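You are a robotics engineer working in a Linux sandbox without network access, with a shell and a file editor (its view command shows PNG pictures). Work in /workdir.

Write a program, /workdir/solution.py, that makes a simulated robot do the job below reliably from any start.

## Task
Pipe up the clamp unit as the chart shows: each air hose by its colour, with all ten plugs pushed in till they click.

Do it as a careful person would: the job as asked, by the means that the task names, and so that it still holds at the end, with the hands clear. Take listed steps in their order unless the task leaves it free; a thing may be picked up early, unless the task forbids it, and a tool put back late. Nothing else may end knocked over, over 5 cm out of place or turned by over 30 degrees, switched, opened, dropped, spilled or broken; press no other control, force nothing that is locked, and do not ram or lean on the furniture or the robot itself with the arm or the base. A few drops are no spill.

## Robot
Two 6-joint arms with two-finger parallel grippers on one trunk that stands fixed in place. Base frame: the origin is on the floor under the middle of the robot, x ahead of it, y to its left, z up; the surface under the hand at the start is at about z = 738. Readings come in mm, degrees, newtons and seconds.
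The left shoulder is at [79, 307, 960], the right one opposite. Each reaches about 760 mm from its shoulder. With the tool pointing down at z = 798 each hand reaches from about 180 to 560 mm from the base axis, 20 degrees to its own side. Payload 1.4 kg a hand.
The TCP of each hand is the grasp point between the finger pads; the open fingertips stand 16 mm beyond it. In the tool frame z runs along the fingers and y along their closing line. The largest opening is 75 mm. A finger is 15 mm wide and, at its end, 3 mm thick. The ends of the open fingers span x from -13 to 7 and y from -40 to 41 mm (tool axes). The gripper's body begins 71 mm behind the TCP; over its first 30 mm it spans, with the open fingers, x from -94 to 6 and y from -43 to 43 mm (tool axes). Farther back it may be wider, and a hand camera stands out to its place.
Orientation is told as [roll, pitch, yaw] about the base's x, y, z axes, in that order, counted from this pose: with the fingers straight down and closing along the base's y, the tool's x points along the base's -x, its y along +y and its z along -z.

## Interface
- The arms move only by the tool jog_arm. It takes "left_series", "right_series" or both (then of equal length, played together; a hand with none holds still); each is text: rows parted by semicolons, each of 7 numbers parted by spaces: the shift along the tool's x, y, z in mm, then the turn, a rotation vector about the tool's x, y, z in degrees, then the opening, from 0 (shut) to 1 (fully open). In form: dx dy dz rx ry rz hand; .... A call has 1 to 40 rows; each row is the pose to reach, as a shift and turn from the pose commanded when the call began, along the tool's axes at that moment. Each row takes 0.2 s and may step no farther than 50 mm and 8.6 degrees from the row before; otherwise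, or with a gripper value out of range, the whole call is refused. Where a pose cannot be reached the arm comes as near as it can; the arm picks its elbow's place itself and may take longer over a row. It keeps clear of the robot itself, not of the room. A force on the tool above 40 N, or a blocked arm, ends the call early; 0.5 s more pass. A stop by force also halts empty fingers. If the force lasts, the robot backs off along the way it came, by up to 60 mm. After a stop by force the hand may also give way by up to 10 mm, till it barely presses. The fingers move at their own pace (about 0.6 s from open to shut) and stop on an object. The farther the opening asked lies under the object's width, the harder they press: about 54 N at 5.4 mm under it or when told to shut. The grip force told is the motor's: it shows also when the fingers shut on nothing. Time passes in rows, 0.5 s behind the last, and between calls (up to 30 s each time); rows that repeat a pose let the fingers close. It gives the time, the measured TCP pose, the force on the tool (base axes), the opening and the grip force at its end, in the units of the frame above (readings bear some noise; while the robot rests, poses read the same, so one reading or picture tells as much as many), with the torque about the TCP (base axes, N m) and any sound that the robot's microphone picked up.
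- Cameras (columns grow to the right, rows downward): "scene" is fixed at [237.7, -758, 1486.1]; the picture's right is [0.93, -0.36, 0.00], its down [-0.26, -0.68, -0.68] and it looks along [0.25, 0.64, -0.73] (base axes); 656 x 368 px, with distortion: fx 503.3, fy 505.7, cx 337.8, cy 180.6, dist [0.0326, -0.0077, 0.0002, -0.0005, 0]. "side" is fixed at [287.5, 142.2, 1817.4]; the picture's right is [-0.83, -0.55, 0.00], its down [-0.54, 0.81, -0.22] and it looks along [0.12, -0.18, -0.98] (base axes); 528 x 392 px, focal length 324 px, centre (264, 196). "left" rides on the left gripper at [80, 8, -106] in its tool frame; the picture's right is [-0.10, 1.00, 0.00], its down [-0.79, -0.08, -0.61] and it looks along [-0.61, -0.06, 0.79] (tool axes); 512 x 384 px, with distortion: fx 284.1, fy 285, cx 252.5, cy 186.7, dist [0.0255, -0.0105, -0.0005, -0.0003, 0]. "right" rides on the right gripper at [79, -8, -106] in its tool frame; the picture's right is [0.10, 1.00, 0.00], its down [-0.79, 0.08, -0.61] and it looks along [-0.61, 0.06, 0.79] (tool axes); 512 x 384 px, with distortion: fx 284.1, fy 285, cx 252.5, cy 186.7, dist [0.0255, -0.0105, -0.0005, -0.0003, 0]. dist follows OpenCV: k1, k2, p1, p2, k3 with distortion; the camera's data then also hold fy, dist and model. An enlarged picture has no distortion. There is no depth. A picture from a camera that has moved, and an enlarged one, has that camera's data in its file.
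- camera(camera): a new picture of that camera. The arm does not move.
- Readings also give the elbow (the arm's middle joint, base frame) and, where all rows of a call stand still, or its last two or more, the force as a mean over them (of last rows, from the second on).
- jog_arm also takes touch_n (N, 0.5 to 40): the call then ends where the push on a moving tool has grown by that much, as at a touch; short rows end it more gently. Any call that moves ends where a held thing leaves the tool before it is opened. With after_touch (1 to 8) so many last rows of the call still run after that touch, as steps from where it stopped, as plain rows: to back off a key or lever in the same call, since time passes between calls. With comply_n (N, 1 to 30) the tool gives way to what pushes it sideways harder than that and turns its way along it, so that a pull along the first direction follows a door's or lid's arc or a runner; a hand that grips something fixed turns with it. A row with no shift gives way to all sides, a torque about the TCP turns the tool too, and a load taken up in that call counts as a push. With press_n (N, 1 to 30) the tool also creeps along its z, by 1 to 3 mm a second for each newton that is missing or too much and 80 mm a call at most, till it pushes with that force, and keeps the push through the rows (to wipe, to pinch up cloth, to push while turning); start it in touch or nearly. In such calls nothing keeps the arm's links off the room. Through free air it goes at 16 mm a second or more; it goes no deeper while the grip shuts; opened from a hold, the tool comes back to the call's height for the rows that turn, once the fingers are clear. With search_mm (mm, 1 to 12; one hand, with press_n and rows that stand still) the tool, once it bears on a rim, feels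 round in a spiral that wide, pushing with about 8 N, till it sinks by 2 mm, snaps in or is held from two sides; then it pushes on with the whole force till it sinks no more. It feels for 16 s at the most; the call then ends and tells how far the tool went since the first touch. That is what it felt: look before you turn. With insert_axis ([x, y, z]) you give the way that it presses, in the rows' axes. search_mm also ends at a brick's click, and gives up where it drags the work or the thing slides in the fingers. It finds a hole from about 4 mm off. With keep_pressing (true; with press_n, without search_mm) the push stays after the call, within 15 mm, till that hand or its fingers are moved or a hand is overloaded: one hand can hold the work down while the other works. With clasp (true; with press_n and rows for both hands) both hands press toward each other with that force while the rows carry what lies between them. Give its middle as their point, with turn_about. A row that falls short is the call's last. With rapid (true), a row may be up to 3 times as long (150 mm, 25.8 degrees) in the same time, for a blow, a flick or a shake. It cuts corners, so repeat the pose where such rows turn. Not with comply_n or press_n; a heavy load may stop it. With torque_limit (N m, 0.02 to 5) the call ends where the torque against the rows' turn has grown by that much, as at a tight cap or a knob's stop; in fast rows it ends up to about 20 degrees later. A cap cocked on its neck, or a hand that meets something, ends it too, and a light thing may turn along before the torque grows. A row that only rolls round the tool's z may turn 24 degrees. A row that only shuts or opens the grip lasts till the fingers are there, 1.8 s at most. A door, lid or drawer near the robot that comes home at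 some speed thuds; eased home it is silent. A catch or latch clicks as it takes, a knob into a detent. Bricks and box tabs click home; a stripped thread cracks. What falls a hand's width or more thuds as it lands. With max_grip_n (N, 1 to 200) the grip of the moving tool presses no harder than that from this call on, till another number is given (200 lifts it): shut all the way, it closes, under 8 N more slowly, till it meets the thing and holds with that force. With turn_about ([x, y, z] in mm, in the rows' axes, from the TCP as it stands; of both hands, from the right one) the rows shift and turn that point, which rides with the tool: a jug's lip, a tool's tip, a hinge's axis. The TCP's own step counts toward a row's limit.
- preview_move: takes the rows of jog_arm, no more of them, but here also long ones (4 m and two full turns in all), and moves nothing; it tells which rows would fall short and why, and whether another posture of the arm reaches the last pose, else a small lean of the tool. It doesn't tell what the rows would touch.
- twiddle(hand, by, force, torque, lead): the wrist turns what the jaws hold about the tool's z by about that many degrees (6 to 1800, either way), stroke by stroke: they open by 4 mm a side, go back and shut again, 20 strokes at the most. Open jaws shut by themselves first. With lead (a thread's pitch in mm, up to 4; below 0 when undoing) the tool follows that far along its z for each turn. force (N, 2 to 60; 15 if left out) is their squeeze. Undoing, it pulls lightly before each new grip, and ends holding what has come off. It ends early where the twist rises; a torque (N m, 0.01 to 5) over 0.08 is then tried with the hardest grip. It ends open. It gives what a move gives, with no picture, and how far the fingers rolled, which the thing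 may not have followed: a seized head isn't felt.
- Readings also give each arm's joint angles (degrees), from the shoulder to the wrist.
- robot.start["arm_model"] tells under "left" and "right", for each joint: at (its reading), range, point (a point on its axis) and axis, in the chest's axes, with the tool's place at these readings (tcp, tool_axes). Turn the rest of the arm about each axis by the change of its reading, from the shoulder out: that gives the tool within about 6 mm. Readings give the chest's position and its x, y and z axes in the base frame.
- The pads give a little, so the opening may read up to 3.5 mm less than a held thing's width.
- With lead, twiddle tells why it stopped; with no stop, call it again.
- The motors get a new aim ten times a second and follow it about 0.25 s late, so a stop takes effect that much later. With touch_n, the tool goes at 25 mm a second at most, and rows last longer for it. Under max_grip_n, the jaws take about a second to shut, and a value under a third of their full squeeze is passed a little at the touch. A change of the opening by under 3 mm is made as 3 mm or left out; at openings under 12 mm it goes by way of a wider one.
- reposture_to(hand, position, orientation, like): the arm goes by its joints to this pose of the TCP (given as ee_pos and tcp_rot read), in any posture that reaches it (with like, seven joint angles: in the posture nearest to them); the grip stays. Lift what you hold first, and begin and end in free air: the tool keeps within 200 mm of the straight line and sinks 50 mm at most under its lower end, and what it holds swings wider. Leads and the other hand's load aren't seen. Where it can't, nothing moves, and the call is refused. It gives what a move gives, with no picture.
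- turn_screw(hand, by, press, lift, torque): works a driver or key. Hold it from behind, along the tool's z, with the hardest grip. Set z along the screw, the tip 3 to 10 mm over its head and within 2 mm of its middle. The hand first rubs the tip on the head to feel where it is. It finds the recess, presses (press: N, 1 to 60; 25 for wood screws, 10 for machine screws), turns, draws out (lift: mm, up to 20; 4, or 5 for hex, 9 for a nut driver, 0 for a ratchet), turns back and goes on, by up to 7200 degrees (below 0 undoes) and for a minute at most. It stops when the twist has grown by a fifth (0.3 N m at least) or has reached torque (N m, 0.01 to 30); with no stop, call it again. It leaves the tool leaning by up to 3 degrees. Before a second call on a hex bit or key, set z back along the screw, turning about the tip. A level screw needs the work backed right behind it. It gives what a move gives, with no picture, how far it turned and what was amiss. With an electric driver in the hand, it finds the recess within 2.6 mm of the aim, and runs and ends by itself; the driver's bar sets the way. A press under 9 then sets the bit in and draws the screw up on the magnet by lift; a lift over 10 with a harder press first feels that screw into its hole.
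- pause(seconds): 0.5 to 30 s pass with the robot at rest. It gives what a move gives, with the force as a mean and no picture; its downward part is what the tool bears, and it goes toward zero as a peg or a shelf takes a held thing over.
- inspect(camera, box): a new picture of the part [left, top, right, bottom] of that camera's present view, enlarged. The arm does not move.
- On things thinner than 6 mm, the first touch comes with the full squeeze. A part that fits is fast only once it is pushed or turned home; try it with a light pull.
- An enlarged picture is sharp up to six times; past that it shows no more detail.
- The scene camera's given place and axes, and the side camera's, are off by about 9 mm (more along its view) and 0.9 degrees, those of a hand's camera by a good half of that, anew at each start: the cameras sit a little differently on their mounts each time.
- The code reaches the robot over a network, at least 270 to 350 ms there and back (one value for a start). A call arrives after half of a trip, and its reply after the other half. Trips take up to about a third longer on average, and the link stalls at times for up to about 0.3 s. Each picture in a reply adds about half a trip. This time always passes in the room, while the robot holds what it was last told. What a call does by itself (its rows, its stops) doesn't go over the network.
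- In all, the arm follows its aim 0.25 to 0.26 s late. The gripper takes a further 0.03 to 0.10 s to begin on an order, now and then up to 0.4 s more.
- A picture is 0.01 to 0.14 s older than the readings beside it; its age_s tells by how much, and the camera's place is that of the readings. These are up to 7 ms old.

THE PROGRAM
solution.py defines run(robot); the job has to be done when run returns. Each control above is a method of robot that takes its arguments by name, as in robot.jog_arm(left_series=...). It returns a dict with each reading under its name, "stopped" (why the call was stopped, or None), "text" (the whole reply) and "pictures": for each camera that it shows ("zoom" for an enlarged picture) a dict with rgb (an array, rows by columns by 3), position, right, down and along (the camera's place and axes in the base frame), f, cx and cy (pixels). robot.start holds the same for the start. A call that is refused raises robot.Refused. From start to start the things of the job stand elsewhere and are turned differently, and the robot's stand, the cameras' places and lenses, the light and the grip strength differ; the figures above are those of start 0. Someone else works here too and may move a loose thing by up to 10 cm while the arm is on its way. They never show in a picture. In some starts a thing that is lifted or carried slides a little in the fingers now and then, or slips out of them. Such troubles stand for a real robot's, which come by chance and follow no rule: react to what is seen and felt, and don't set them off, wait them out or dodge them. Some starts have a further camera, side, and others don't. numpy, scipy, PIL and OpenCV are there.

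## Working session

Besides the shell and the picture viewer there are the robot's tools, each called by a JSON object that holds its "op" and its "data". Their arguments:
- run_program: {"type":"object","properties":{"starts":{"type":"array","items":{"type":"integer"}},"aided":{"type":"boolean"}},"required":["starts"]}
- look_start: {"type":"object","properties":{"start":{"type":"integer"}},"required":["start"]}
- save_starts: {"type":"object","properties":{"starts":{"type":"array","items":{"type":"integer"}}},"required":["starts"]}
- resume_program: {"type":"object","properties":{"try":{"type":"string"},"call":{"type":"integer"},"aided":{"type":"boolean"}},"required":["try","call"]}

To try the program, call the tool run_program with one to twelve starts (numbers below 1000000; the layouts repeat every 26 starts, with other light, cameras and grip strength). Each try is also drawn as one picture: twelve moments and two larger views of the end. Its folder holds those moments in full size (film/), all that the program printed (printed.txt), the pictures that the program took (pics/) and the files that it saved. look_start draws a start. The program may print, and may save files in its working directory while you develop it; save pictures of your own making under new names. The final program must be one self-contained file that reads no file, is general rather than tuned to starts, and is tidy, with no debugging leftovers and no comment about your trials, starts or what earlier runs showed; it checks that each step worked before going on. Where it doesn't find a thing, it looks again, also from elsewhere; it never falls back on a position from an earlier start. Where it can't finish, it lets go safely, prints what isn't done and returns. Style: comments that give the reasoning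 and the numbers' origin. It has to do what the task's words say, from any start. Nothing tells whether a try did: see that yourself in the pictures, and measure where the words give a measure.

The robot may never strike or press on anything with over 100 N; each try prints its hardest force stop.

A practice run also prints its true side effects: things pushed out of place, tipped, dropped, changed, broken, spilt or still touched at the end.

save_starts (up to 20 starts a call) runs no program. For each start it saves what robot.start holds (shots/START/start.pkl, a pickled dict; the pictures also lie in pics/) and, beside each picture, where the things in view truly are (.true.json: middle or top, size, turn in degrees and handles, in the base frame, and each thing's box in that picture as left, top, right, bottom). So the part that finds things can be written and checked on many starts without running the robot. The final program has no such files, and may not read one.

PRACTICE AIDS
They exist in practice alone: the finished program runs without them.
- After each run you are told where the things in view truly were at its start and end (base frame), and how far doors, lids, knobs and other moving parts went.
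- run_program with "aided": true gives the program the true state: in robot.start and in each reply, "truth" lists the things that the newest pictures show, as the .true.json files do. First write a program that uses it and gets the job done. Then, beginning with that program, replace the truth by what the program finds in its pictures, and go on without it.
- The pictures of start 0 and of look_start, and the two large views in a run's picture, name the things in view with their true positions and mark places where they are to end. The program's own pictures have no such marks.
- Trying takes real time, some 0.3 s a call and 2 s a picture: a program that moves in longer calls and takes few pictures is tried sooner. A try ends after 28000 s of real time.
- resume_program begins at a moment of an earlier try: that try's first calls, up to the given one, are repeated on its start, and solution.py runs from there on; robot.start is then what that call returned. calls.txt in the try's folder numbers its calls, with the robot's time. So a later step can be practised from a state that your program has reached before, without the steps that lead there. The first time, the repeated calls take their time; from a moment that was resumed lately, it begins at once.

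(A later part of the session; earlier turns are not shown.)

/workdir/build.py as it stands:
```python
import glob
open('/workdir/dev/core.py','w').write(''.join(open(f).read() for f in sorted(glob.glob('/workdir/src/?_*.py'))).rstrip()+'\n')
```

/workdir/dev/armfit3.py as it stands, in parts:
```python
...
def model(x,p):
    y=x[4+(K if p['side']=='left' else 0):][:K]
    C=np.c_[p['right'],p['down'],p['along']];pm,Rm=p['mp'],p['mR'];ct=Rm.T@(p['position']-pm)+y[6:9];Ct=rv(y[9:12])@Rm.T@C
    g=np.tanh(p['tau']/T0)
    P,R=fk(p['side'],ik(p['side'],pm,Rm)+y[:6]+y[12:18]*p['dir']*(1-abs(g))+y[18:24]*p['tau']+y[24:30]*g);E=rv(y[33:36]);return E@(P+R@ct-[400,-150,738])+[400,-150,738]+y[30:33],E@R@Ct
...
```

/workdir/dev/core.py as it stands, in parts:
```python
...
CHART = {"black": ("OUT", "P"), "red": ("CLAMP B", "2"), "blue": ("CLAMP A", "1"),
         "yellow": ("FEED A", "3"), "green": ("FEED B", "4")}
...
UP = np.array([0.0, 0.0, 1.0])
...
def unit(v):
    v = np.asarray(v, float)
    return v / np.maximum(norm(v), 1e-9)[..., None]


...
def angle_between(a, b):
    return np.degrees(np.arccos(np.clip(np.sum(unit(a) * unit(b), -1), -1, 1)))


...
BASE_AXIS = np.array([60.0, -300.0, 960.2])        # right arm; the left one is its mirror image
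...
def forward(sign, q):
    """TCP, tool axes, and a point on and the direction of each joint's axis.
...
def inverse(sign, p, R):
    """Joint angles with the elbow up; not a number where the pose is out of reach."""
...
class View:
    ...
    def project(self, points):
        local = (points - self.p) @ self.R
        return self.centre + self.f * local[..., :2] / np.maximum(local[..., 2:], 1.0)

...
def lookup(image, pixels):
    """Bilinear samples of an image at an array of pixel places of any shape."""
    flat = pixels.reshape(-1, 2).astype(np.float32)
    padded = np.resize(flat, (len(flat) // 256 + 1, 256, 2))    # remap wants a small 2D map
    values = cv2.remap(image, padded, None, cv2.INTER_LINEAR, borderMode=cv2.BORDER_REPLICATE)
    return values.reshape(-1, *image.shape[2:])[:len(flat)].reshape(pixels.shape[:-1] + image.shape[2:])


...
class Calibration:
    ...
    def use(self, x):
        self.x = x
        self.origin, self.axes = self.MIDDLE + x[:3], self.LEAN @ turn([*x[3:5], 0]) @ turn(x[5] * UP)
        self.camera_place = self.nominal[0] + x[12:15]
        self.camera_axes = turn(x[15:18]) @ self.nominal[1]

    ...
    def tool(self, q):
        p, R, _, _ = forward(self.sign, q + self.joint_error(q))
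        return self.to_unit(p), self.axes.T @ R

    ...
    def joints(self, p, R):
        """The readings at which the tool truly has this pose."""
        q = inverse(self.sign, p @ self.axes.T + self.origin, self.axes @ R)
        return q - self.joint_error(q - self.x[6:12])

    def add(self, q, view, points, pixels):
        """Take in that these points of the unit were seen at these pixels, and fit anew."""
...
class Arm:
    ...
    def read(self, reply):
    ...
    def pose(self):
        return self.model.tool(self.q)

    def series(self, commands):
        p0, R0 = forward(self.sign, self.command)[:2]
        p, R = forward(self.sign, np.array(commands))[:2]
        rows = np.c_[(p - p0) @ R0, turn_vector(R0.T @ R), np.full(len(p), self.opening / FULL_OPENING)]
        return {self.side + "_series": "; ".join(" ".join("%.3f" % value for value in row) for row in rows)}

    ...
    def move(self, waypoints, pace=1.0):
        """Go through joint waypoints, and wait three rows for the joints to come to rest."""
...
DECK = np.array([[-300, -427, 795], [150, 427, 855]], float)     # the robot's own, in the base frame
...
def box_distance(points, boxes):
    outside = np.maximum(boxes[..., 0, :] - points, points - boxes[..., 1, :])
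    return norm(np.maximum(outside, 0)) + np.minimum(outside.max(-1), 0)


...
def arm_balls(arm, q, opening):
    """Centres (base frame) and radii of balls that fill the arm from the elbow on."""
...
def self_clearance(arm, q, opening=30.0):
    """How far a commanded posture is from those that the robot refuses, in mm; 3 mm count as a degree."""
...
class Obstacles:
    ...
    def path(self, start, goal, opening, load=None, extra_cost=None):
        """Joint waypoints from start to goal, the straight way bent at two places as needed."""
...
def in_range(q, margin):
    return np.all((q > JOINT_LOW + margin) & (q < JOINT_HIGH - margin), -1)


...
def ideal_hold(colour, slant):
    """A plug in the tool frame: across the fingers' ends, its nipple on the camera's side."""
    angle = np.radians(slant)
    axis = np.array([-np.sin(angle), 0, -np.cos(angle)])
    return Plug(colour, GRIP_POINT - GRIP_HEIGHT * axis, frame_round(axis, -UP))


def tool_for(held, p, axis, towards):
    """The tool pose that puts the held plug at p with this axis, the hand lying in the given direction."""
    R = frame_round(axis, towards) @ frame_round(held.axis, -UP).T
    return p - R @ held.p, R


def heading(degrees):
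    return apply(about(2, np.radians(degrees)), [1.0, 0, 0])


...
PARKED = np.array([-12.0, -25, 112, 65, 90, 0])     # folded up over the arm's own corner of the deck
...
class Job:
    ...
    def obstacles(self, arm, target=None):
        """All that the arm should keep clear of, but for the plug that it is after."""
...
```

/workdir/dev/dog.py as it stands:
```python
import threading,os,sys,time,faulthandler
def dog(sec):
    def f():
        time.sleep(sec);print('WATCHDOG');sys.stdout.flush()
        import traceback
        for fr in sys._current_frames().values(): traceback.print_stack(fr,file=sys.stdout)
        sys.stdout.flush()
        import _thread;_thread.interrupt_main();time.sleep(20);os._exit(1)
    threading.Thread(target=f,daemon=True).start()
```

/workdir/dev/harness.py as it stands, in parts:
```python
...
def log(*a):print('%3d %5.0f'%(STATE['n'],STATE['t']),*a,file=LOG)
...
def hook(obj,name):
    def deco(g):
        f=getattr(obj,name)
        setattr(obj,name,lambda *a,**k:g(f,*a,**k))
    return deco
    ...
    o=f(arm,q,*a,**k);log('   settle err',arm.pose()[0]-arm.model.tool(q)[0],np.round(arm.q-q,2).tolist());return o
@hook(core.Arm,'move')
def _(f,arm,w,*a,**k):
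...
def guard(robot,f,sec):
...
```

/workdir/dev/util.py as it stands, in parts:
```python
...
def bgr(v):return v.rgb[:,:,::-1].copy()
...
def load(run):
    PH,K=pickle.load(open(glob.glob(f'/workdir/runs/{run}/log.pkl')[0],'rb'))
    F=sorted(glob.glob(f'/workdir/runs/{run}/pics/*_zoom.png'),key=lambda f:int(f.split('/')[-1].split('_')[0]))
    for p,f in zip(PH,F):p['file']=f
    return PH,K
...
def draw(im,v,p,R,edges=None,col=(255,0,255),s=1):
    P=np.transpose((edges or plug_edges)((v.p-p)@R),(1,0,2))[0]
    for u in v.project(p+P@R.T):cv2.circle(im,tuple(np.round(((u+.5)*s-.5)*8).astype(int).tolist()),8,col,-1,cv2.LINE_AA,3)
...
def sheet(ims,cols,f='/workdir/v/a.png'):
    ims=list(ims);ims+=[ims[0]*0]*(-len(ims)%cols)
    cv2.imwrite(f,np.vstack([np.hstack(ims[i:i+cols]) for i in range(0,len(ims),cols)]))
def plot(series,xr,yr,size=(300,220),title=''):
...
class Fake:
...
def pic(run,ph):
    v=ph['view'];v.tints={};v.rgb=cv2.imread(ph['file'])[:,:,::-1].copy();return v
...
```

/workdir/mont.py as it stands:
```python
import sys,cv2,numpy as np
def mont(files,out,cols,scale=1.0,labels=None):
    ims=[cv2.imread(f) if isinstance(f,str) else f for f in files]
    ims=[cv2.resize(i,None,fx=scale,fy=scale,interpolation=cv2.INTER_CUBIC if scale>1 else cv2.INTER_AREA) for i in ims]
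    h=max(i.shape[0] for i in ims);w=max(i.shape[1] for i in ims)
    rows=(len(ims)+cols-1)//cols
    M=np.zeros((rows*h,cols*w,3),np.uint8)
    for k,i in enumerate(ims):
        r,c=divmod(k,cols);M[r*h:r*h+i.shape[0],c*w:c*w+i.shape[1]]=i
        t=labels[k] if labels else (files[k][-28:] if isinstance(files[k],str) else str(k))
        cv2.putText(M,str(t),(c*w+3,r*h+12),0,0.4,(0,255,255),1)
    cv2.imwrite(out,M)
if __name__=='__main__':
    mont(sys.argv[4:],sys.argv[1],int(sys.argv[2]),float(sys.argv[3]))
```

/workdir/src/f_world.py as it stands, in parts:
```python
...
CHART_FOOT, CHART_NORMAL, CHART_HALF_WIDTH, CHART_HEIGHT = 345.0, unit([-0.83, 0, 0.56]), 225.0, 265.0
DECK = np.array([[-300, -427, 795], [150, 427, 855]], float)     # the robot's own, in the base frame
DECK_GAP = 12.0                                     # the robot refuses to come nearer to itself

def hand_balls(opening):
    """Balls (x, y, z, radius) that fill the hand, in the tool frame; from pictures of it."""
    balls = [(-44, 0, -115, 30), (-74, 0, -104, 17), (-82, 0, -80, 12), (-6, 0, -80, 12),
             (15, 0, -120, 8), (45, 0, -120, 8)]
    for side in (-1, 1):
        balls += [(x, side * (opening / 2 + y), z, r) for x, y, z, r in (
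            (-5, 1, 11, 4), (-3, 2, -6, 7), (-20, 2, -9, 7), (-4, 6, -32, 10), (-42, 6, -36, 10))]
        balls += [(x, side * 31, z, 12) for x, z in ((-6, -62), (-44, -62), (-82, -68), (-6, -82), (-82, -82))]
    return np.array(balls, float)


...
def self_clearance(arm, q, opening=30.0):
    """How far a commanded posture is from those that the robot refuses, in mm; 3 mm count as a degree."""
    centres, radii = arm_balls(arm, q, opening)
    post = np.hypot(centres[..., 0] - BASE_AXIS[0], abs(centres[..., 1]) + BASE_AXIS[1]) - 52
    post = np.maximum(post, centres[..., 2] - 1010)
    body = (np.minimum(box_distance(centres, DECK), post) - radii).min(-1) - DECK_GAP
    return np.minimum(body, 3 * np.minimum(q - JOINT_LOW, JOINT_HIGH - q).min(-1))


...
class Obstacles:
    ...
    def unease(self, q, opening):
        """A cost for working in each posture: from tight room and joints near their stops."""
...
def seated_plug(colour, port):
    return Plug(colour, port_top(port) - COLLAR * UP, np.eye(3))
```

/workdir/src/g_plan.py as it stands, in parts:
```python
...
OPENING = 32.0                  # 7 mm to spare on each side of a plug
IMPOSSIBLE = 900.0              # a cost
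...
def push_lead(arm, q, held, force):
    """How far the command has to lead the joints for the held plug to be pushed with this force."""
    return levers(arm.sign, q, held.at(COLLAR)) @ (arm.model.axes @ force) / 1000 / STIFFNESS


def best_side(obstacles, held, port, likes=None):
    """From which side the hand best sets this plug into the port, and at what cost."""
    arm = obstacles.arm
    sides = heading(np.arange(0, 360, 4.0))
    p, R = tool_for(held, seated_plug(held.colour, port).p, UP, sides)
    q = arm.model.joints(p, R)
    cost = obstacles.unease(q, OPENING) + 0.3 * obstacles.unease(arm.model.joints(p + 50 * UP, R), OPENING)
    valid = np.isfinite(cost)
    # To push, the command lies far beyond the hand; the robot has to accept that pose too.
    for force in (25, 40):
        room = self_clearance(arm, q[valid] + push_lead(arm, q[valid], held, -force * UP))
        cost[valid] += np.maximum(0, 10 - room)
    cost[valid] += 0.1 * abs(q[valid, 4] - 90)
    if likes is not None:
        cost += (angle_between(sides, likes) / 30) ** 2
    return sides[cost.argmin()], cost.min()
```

```bash
cd /workdir; cat > solution.py <<'E'
import sys,re;sys.path.insert(0,'/workdir/dev')
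import harness,core
from core import *
def f(r,keep):
    job=core.Job(r);rng=np.random.default_rng(1);D=keep['D']=[]
    for arm in job.arms:arm.opening=17;arm.move([PARKED])
    for it in range(100000):
        if len(D)>=500:break
        arm=job.arms[rng.random()<.8]
        side=heading(rng.uniform(40,320));held=ideal_hold('red',rng.uniform(30,66))
        p,R=tool_for(held,np.array([0,arm.sign*rng.uniform(-480,220),rng.uniform(700,830)]),unit(UP+.1*rng.normal(size=3)),side)
        xs=np.arange(520,150,-1.5);q=inverse(arm.sign,p+np.outer(xs,[1,0,0]),np.tile(R,(len(xs),1,1)))
        c=np.nan_to_num(self_clearance(arm,q,17),nan=-1)
        k=np.nonzero((c[:-1]>0)&(c[1:]<=0))[0]
        if not len(k) or k[0]<24 or k[0]>len(xs)-14:continue
        Q=q[k[0]-24:k[0]+12]
        if not in_range(Q,1).all():continue
        hi=inverse(arm.sign,forward(arm.sign,Q[0])[0]+[30,0,130],R)
        if not in_range(hi,1):continue
        t=r.preview_move(**arm.series([(PARKED+hi)/2-[0,0,15,0,0,0],hi,*Q]))['text'];D.append((arm.side,Q,t))
    print(D[0][2][-300:])
def run(robot):harness.guard(robot,f,600)
E
```

```text
(no output)
```

{"op": "run_program", "data": {"starts": [17]}}

```text
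start 17: the program crashed; ended at 0 s after 0 calls; force stops 0; side effects: none; picture: runs/026_start17/film.png
truly, at the start (base frame, mm): black air hose middle [638.0, -160.0, 749.0]; black hose plug middle [664.0, 4.0, 752.0], turned -18.0 degrees; black hose plug middle [610.0, -324.0, 752.0], turned -23.0 degrees; blue air hose middle [676.0, -74.0, 749.0]; blue hose plug middle [704.0, 90.0, 752.0], turned 39.0 degrees; blue hose plug middle [648.0, -237.0, 752.0], turned 6.0 degrees; red air hose middle [689.0, -129.0, 750.0]; red hose plug middle [684.0, 37.0, 752.0], turned -86.0 degrees; red hose plug middle [680.0, -294.0, 752.0], turned 6.0 degrees; yellow air hose middle [731.0, 5.0, 749.0]; yellow hose plug middle [732.0, 171.0, 752.0], turned -4.0 degrees; yellow hose plug middle [729.0, -161.0, 752.0], turned -6.0 degrees; green air hose middle [783.0, -144.0, 749.0]; green hose plug middle [815.0, 19.0, 752.0], turned -20.0 degrees; green hose plug middle [752.0, -307.0, 752.0], turned -24.0 degrees
truly, at the end (base frame, mm): black air hose middle [638.0, -160.0, 749.0]; black hose plug middle [664.0, 4.0, 752.0], turned -18.0 degrees; black hose plug middle [610.0, -324.0, 752.0], turned -23.0 degrees; blue air hose middle [676.0, -74.0, 749.0]; blue hose plug middle [704.0, 90.0, 752.0], turned 39.0 degrees; blue hose plug middle [648.0, -237.0, 752.0], turned 6.0 degrees; red air hose middle [689.0, -129.0, 750.0]; red hose plug middle [684.0, 37.0, 752.0], turned -86.0 degrees; red hose plug middle [680.0, -294.0, 752.0], turned 6.0 degrees; yellow air hose middle [731.0, 5.0, 749.0]; yellow hose plug middle [732.0, 171.0, 752.0], turned -4.0 degrees; yellow hose plug middle [729.0, -161.0, 752.0], turned -6.0 degrees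; green air hose middle [783.0, -144.0, 749.0]; green hose plug middle [815.0, 19.0, 752.0], turned -20.0 degrees; green hose plug middle [752.0, -307.0, 752.0], turned -24.0 degrees
Traceback (most recent call last):
  File "solution.py", line 2, in <module>
    import harness,core
  File "/workdir/dev/harness.py", line 69, in <module>
    @hook(core.Arm,'settle')
     ~~~~^^^^^^^^^^^^^^^^^^^
  File "/workdir/dev/harness.py", line 36, in deco
    f=getattr(obj,name)
AttributeError: type object 'Arm' has no attribute 'settle'
```

```bash
cd /workdir/dev; cat > t_self3.py <<'E'
from util import *
import re,collections
PH,K=load('026_start17');R_=[];C=collections.Counter()
for side,Q,t in K['D']:
    arm=Fake(side,K[side]);m=re.search(r"\(row (\d+): ([^;]*); short by ([\d.]+)",t)
    if not m:C['free']+=1;k=len(Q)-1
    elif int(m[1])<=3 or 'body' not in m[2]:C['early '+m[2]]+=1;continue
    else:k=int(m[1])-3;C['ok']+=1
    c,r=arm_balls(arm,Q[k],17);g=box_distance(c,DECK)-r;R_.append((g.argmin(),*c[g.argmin()],self_clearance(arm,Q[k],17),float(m[3]) if m else -1,*Q[k],arm.sign))
R_=np.array(R_)
if __name__=='__main__':
  print(C)
  for b in np.unique(R_[:,0]):
    x=R_[R_[:,0]==b];print(b,len(x),(x[:,5]<0).sum(),np.percentile(x[:,4],[0,10,50,90,100]),np.percentile(x[:,5],[10,50,90]))
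  x=R_[(R_[:,0]==26)];f=x[:,5]<0
  sheet([plot([(x[~f,i],x[~f,j],(0,0,255),0),(x[f,i],x[f,j],(0,160,0),0)],a,b,(330,330),t) for i,j,a,b,t in((1,3,(100,260),(700,900),'cam x,z'),(1,2,(100,260),(-500,500),'cam x,y'),(4,3,(-20,40),(700,900),'clear,z'))],3)
E
python3 t_self3.py
```

```text
Traceback (most recent call last):
  File "/workdir/dev/t_self3.py", line 3, in <module>
    PH,K=load('026_start17');R_=[];C=collections.Counter()
         ~~~~^^^^^^^^^^^^^^^
  File "/workdir/dev/util.py", line 19, in load
    PH,K=pickle.load(open(glob.glob(f'/workdir/runs/{run}/log.pkl')[0],'rb'))
                          ~~~~~~~~~~~~~~~~~~~~~~~~~~~~~~~~~~~~~~~~~^^^
IndexError: list index out of range
```

View /workdir/v/a.png

```text
The path /workdir/v/a.png does not exist. Please provide a valid path.
```

```bash
cd /workdir; python3 - <<'E'
s=open('dev/harness.py').read()
a=s.index("@hook(core.Arm,'settle')");b=s.index("@hook(core.Arm,'move')")
s=s[:a]+'''@hook(core.Arm,'creep')
def _(f,arm,t,*a,**k):
    q=arm.q+t;o=f(arm,t,*a,**k);log('   creep',t,'err',arm.pose()[0]-arm.model.tool(q)[0]);return o
'''+s[b:]
open('dev/harness.py','w').write(s)
E
sed -i 's/026_start17/027_start17/' dev/t_self3.py; cd /tmp && python3 -c "
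import sys;sys.path.insert(0,'/workdir');import solution"
```

```text
(no output)
```

{"op": "run_program", "data": {"starts": [17]}}

```text
start 17: the program ran to its end; ended at 184 s after 504 calls; force stops 0; side effects: none; picture: runs/027_start17/film.png
truly, at the start (base frame, mm): black air hose middle [638.0, -160.0, 749.0]; black hose plug middle [664.0, 4.0, 752.0], turned -18.0 degrees; black hose plug middle [610.0, -324.0, 752.0], turned -23.0 degrees; blue air hose middle [676.0, -74.0, 749.0]; blue hose plug middle [704.0, 90.0, 752.0], turned 39.0 degrees; blue hose plug middle [648.0, -237.0, 752.0], turned 6.0 degrees; red air hose middle [689.0, -129.0, 750.0]; red hose plug middle [684.0, 37.0, 752.0], turned -86.0 degrees; red hose plug middle [680.0, -294.0, 752.0], turned 6.0 degrees; yellow air hose middle [731.0, 5.0, 749.0]; yellow hose plug middle [732.0, 171.0, 752.0], turned -4.0 degrees; yellow hose plug middle [729.0, -161.0, 752.0], turned -6.0 degrees; green air hose middle [783.0, -144.0, 749.0]; green hose plug middle [815.0, 19.0, 752.0], turned -20.0 degrees; green hose plug middle [752.0, -307.0, 752.0], turned -24.0 degrees
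truly, at the end (base frame, mm): black air hose middle [638.0, -160.0, 749.0]; black hose plug middle [664.0, 4.0, 752.0], turned -18.0 degrees; black hose plug middle [610.0, -324.0, 752.0], turned -23.0 degrees; blue air hose middle [676.0, -74.0, 749.0]; blue hose plug middle [704.0, 90.0, 752.0], turned 39.0 degrees; blue hose plug middle [648.0, -237.0, 752.0], turned 6.0 degrees; red air hose middle [689.0, -129.0, 750.0]; red hose plug middle [684.0, 37.0, 752.0], turned -86.0 degrees; red hose plug middle [680.0, -294.0, 752.0], turned 6.0 degrees; yellow air hose middle [731.0, 5.0, 749.0]; yellow hose plug middle [732.0, 171.0, 752.0], turned -4.0 degrees; yellow hose plug middle [729.0, -161.0, 752.0], turned -6.0 degrees; green air hose middle [783.0, -144.0, 749.0]; green hose plug middle [815.0, 19.0, 752.0], turned -20.0 degrees; green hose plug middle [752.0, -307.0, 752.0], turned -24.0 degrees
right hand would fall short: row 29, 30, 31, 32, 33, 34, 35, 36, 37, 38 (row 29: the arm would meet the robot's body; short by 3.0 mm and 0.0 degrees; no clear posture reaches the last pose from here; it does with the tool turned by [4.0, 13.0, 7.0] degrees about the base axes)
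seated 0 sim 8 cpu 2 real 163 pics 0
```

```bash
cd /workdir/dev; python3 t_self3.py
```

```text
Counter({'ok': 443, 'free': 55, "early the arm would meet the robot's body": 2})
0.0 1 0 [-0.4 -0.4 -0.4 -0.4 -0.4] [4. 4. 4.]
5.0 15 2 [-8.5 -6.8 -2.7  0.1  0.4] [0.6 4.  4. ]
6.0 2 0 [-2.4 -2.2 -1.4 -0.7 -0.5] [4. 4. 4.]
8.0 2 0 [-1.6 -1.3 -0.3  0.6  0.9] [3. 3. 3.]
9.0 3 0 [-1.  -1.  -0.9 -0.2  0. ] [4.  4.  4.8]
10.0 1 0 [-0.7 -0.7 -0.7 -0.7 -0.7] [4. 4. 4.]
11.0 10 1 [-8.7 -7.7 -4.5 -1.4 -0.2] [2.6 4.  4.1]
12.0 10 0 [-9.3 -8.6 -4.5 -2.3  2.5] [3. 4. 5.]
13.0 14 0 [-9.4 -7.1 -2.  -0.2  0.6] [3. 4. 4.]
14.0 8 1 [-16.  -10.6  -2.3  -1.8  -1.7] [2.5 4.  4.3]
16.0 10 0 [-2.7 -2.5 -1.8 -0.4 -0.3] [3.9 4.  4. ]
18.0 3 0 [-2.3 -2.2 -1.8 -0.6 -0.3] [3.2 4.  4. ]
19.0 7 0 [-1.  -0.8 -0.2  0.9  0.9] [3. 3. 4.]
20.0 6 0 [-0.1 -0.1  0.8  2.8  3.6] [3. 4. 4.]
21.0 21 0 [-10.3  -8.8  -7.3  -2.5   4.7] [3. 4. 4.]
22.0 9 0 [-8.9 -5.7 -3.7  0.4  5.2] [3.8 4.  4.2]
23.0 29 0 [-6.  -4.1 -1.8  1.6  6.5] [3. 4. 4.]
24.0 24 1 [-14.5  -8.3  -7.3  -6.5  -4.7] [3. 4. 4.]
25.0 1 0 [-6.9 -6.9 -6.9 -6.9 -6.9] [5. 5. 5.]
26.0 249 40 [-16.4 -11.7  -2.9  -0.5   2.5] [-1.  4.  4.]
27.0 50 5 [-10.5  -9.4  -4.3  -1.9  -1. ] [2.6 4.  4. ]
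28.0 1 0 [-13. -13. -13. -13. -13.] [3. 3. 3.]
29.0 22 5 [-7.9 -6.4 -3.5 -2.1 -1.5] [-1.  4.  4.]
```

View /workdir/v/a.png

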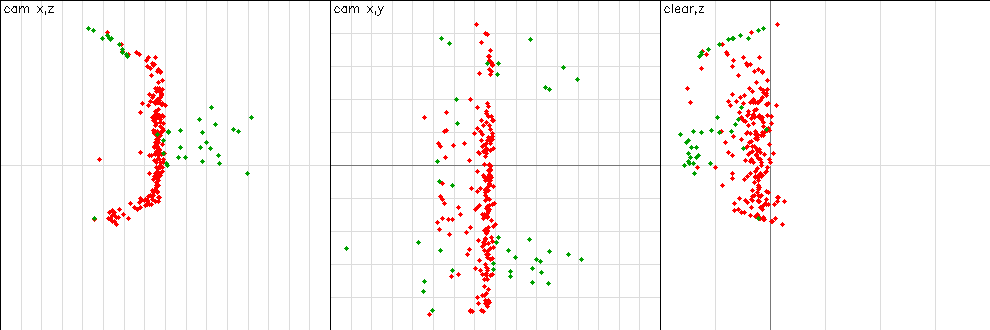

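```bash
cd /workdir; python3 - <<'E'
s=open('src/f_world.py').read()
s=s.replace("[[-300, -427, 795], [150, 427, 855]]","[[-300, -427, 792], [150, 427, 851]]").replace("DECK_GAP = 12.0 ","DECK_GAP = 14.0 ")
s=s.replace("abs(centres[..., 1]) + BASE_AXIS[1]) - 52","abs(centres[..., 1]) + BASE_AXIS[1]) - 45")
s=s.replace("(-5, 1, 11, 4), (-3, 2, -6, 7)","(-4, 1, 13, 3), (-3, 2, -6, 7)")
open('src/f_world.py','w').write(s)
s=open('src/g_plan.py').read()
a=s.index("def best_side")
s=s[:a]+'''def push_room(arm, q, held, force):
    """To push, the command lies far beyond the hand; the robot has to accept that pose, too."""
    lead = push_lead(arm, q, held, -force * UP)
    return np.min([self_clearance(arm, q + share * lead, 17.0) for share in (0.4, 0.7, 1)], 0)


def best_side(obstacles, held, port, likes=None):
    """From which side the hand best sets this plug into the port, and at what cost."""
    arm = obstacles.arm
    sides = heading(np.arange(0, 360, 4.0))
    p, R = tool_for(held, seated_plug(held.colour, port).p, UP, sides)
    q = arm.model.joints(p, R)
    cost = obstacles.unease(q, OPENING) + 0.3 * obstacles.unease(arm.model.joints(p + 40 * UP, R), OPENING)
    valid = cost < IMPOSSIBLE
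    cost[valid] += (300 * np.maximum(0, 4 - push_room(arm, q[valid], held, 30))
                    + 2 * np.clip(8 - push_room(arm, q[valid], held, 40), 0, 20) + 0.1 * abs(q[valid, 4] - 90))
    if likes is not None:
        cost += (angle_between(sides, likes) / 30) ** 2
    return sides[cost.argmin()], cost.min()


'''
open('src/g_plan.py','w').write(s)
E
python3 build.py; cd dev; cat >> util.py <<'E'
import copy
_K=None
def fakejob(x,y,z,yaw):
    global _K
    if _K is None:_K=load('019_start0')[1]
    job=Job.__new__(Job);job.arms=[Fake(s,copy.copy(_K[s])) for s in('left','right')];job.workers=job.arms
    for a in job.arms:a.model.use(np.r_[np.array([x,y,z-(x-350)*.0175])-a.model.MIDDLE,0,0,yaw,np.zeros(12)])
    job.loose={c:[] for c in CHART};job.seated=set();job.curves={};job.setbacks=[];return job
E
cat > t_side.py <<'E'
from util import *
B=pickle.load(open('boards.pkl','rb'))
for k in sorted(B,key=lambda k:B[k][0][0]):
    job=fakejob(*B[k][0]);s='%3d (%3.0f,%4.0f,%3.0f)'%(k,*np.array(B[k][0])[[0,1,3]]);w=0
    for c in('black','red','yellow','blue','green'):
        for port in CHART[c][::-1]:
            o=[(best_side(job.obstacles(a),ideal_hold(c,sl),port)[::-1]+(a.side[0],sl)) for a in job.arms for sl in(50,54,58)]
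            b=min(o,key=lambda x:x[0]);s+=' %4.0f%s%d%+4.0f'%(min(b[0],9999),b[2],b[3],np.degrees(np.arctan2(-b[1][1],-b[1][0])));job.seated.add(port);w=max(w,b[0])
    if w>25:print(s)
E
time python3 t_side.py
```

```text
112 (218,-182,-11)    5l50-124    2l50 -72    5l50-120    3l50 -76   74l50-136    9r50 +76   20l50-116    4r50+100 1047l50-108    6r50 -96
 19 (222,  15,  8)    5r50+136    4r50 +88    5l50-140    4r50+108    5r50+128    4l50-104   37l54-132    3r50+100   12r58+104    3l50 -96
  2 (225,  20, -4)    5l50-136    4r50 +96    5l50-128    4r50+108    5r50+140    4l50-104   14l50-112    3r50 +96   33r54+128    3l50-100
106 (226,  23, -4)    5r50+148    4r50 +96    5l50-128    4r50+108    5r50+140    4l50-104   14l50-112    3r50+100   33r54+128    3l50-100
  8 (232,-189,-11)    5l50-112    2l50 -68    5l50-112    3l50 -72   20r50+100    6r50 +76   13l50-108    4l50 -68   63l58-100    5r50 -96
real	0m20.196s
user	0m32.293s
sys	0m0.720s
```

```bash
cd /workdir/dev; python3 - <<'E'
from util import *
PH,K=load('023_start0');print([(p['side'],p['tag']) for p in PH[:4]])
v=pic('',PH[2]);p,R=PH[1]['tool'];print((v.p-p)@R)
sg=np.sign(((v.p-p)@R)[1]);s=8
X,Z=np.meshgrid(np.arange(-35,25,1/s),np.arange(-25,35,1/s));P=p+np.stack([X,0*X+sg*10,Z],-1)@R.T
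im=lookup(bgr(v),v.project(P));im=(255*(im/255)**.5).astype(np.uint8)
for x in range(-30,25,10):
  for z in range(-20,35,10):cv2.circle(im,((x+35)*s,(z+25)*s),3 if x==z==0 else 1,(0,0,255),-1)
o=(255*(bgr(v)/255)**.5).astype(np.uint8);f=PH[0]['fits'][0];draw(o,v,p+R@f[3],R@f[4])
cv2.imwrite('/workdir/v/a.png',np.hstack([im,cv2.resize(o[40:280,140:380] if o.shape[1]<600 else o[30:270,200:440],(480,480),interpolation=cv2.INTER_CUBIC)]))
E
```

```text
[('right', 'check_hold'), ('right', ''), ('scene', ''), ('right', '')]
[-713.4 -561.9 -134.1]
```

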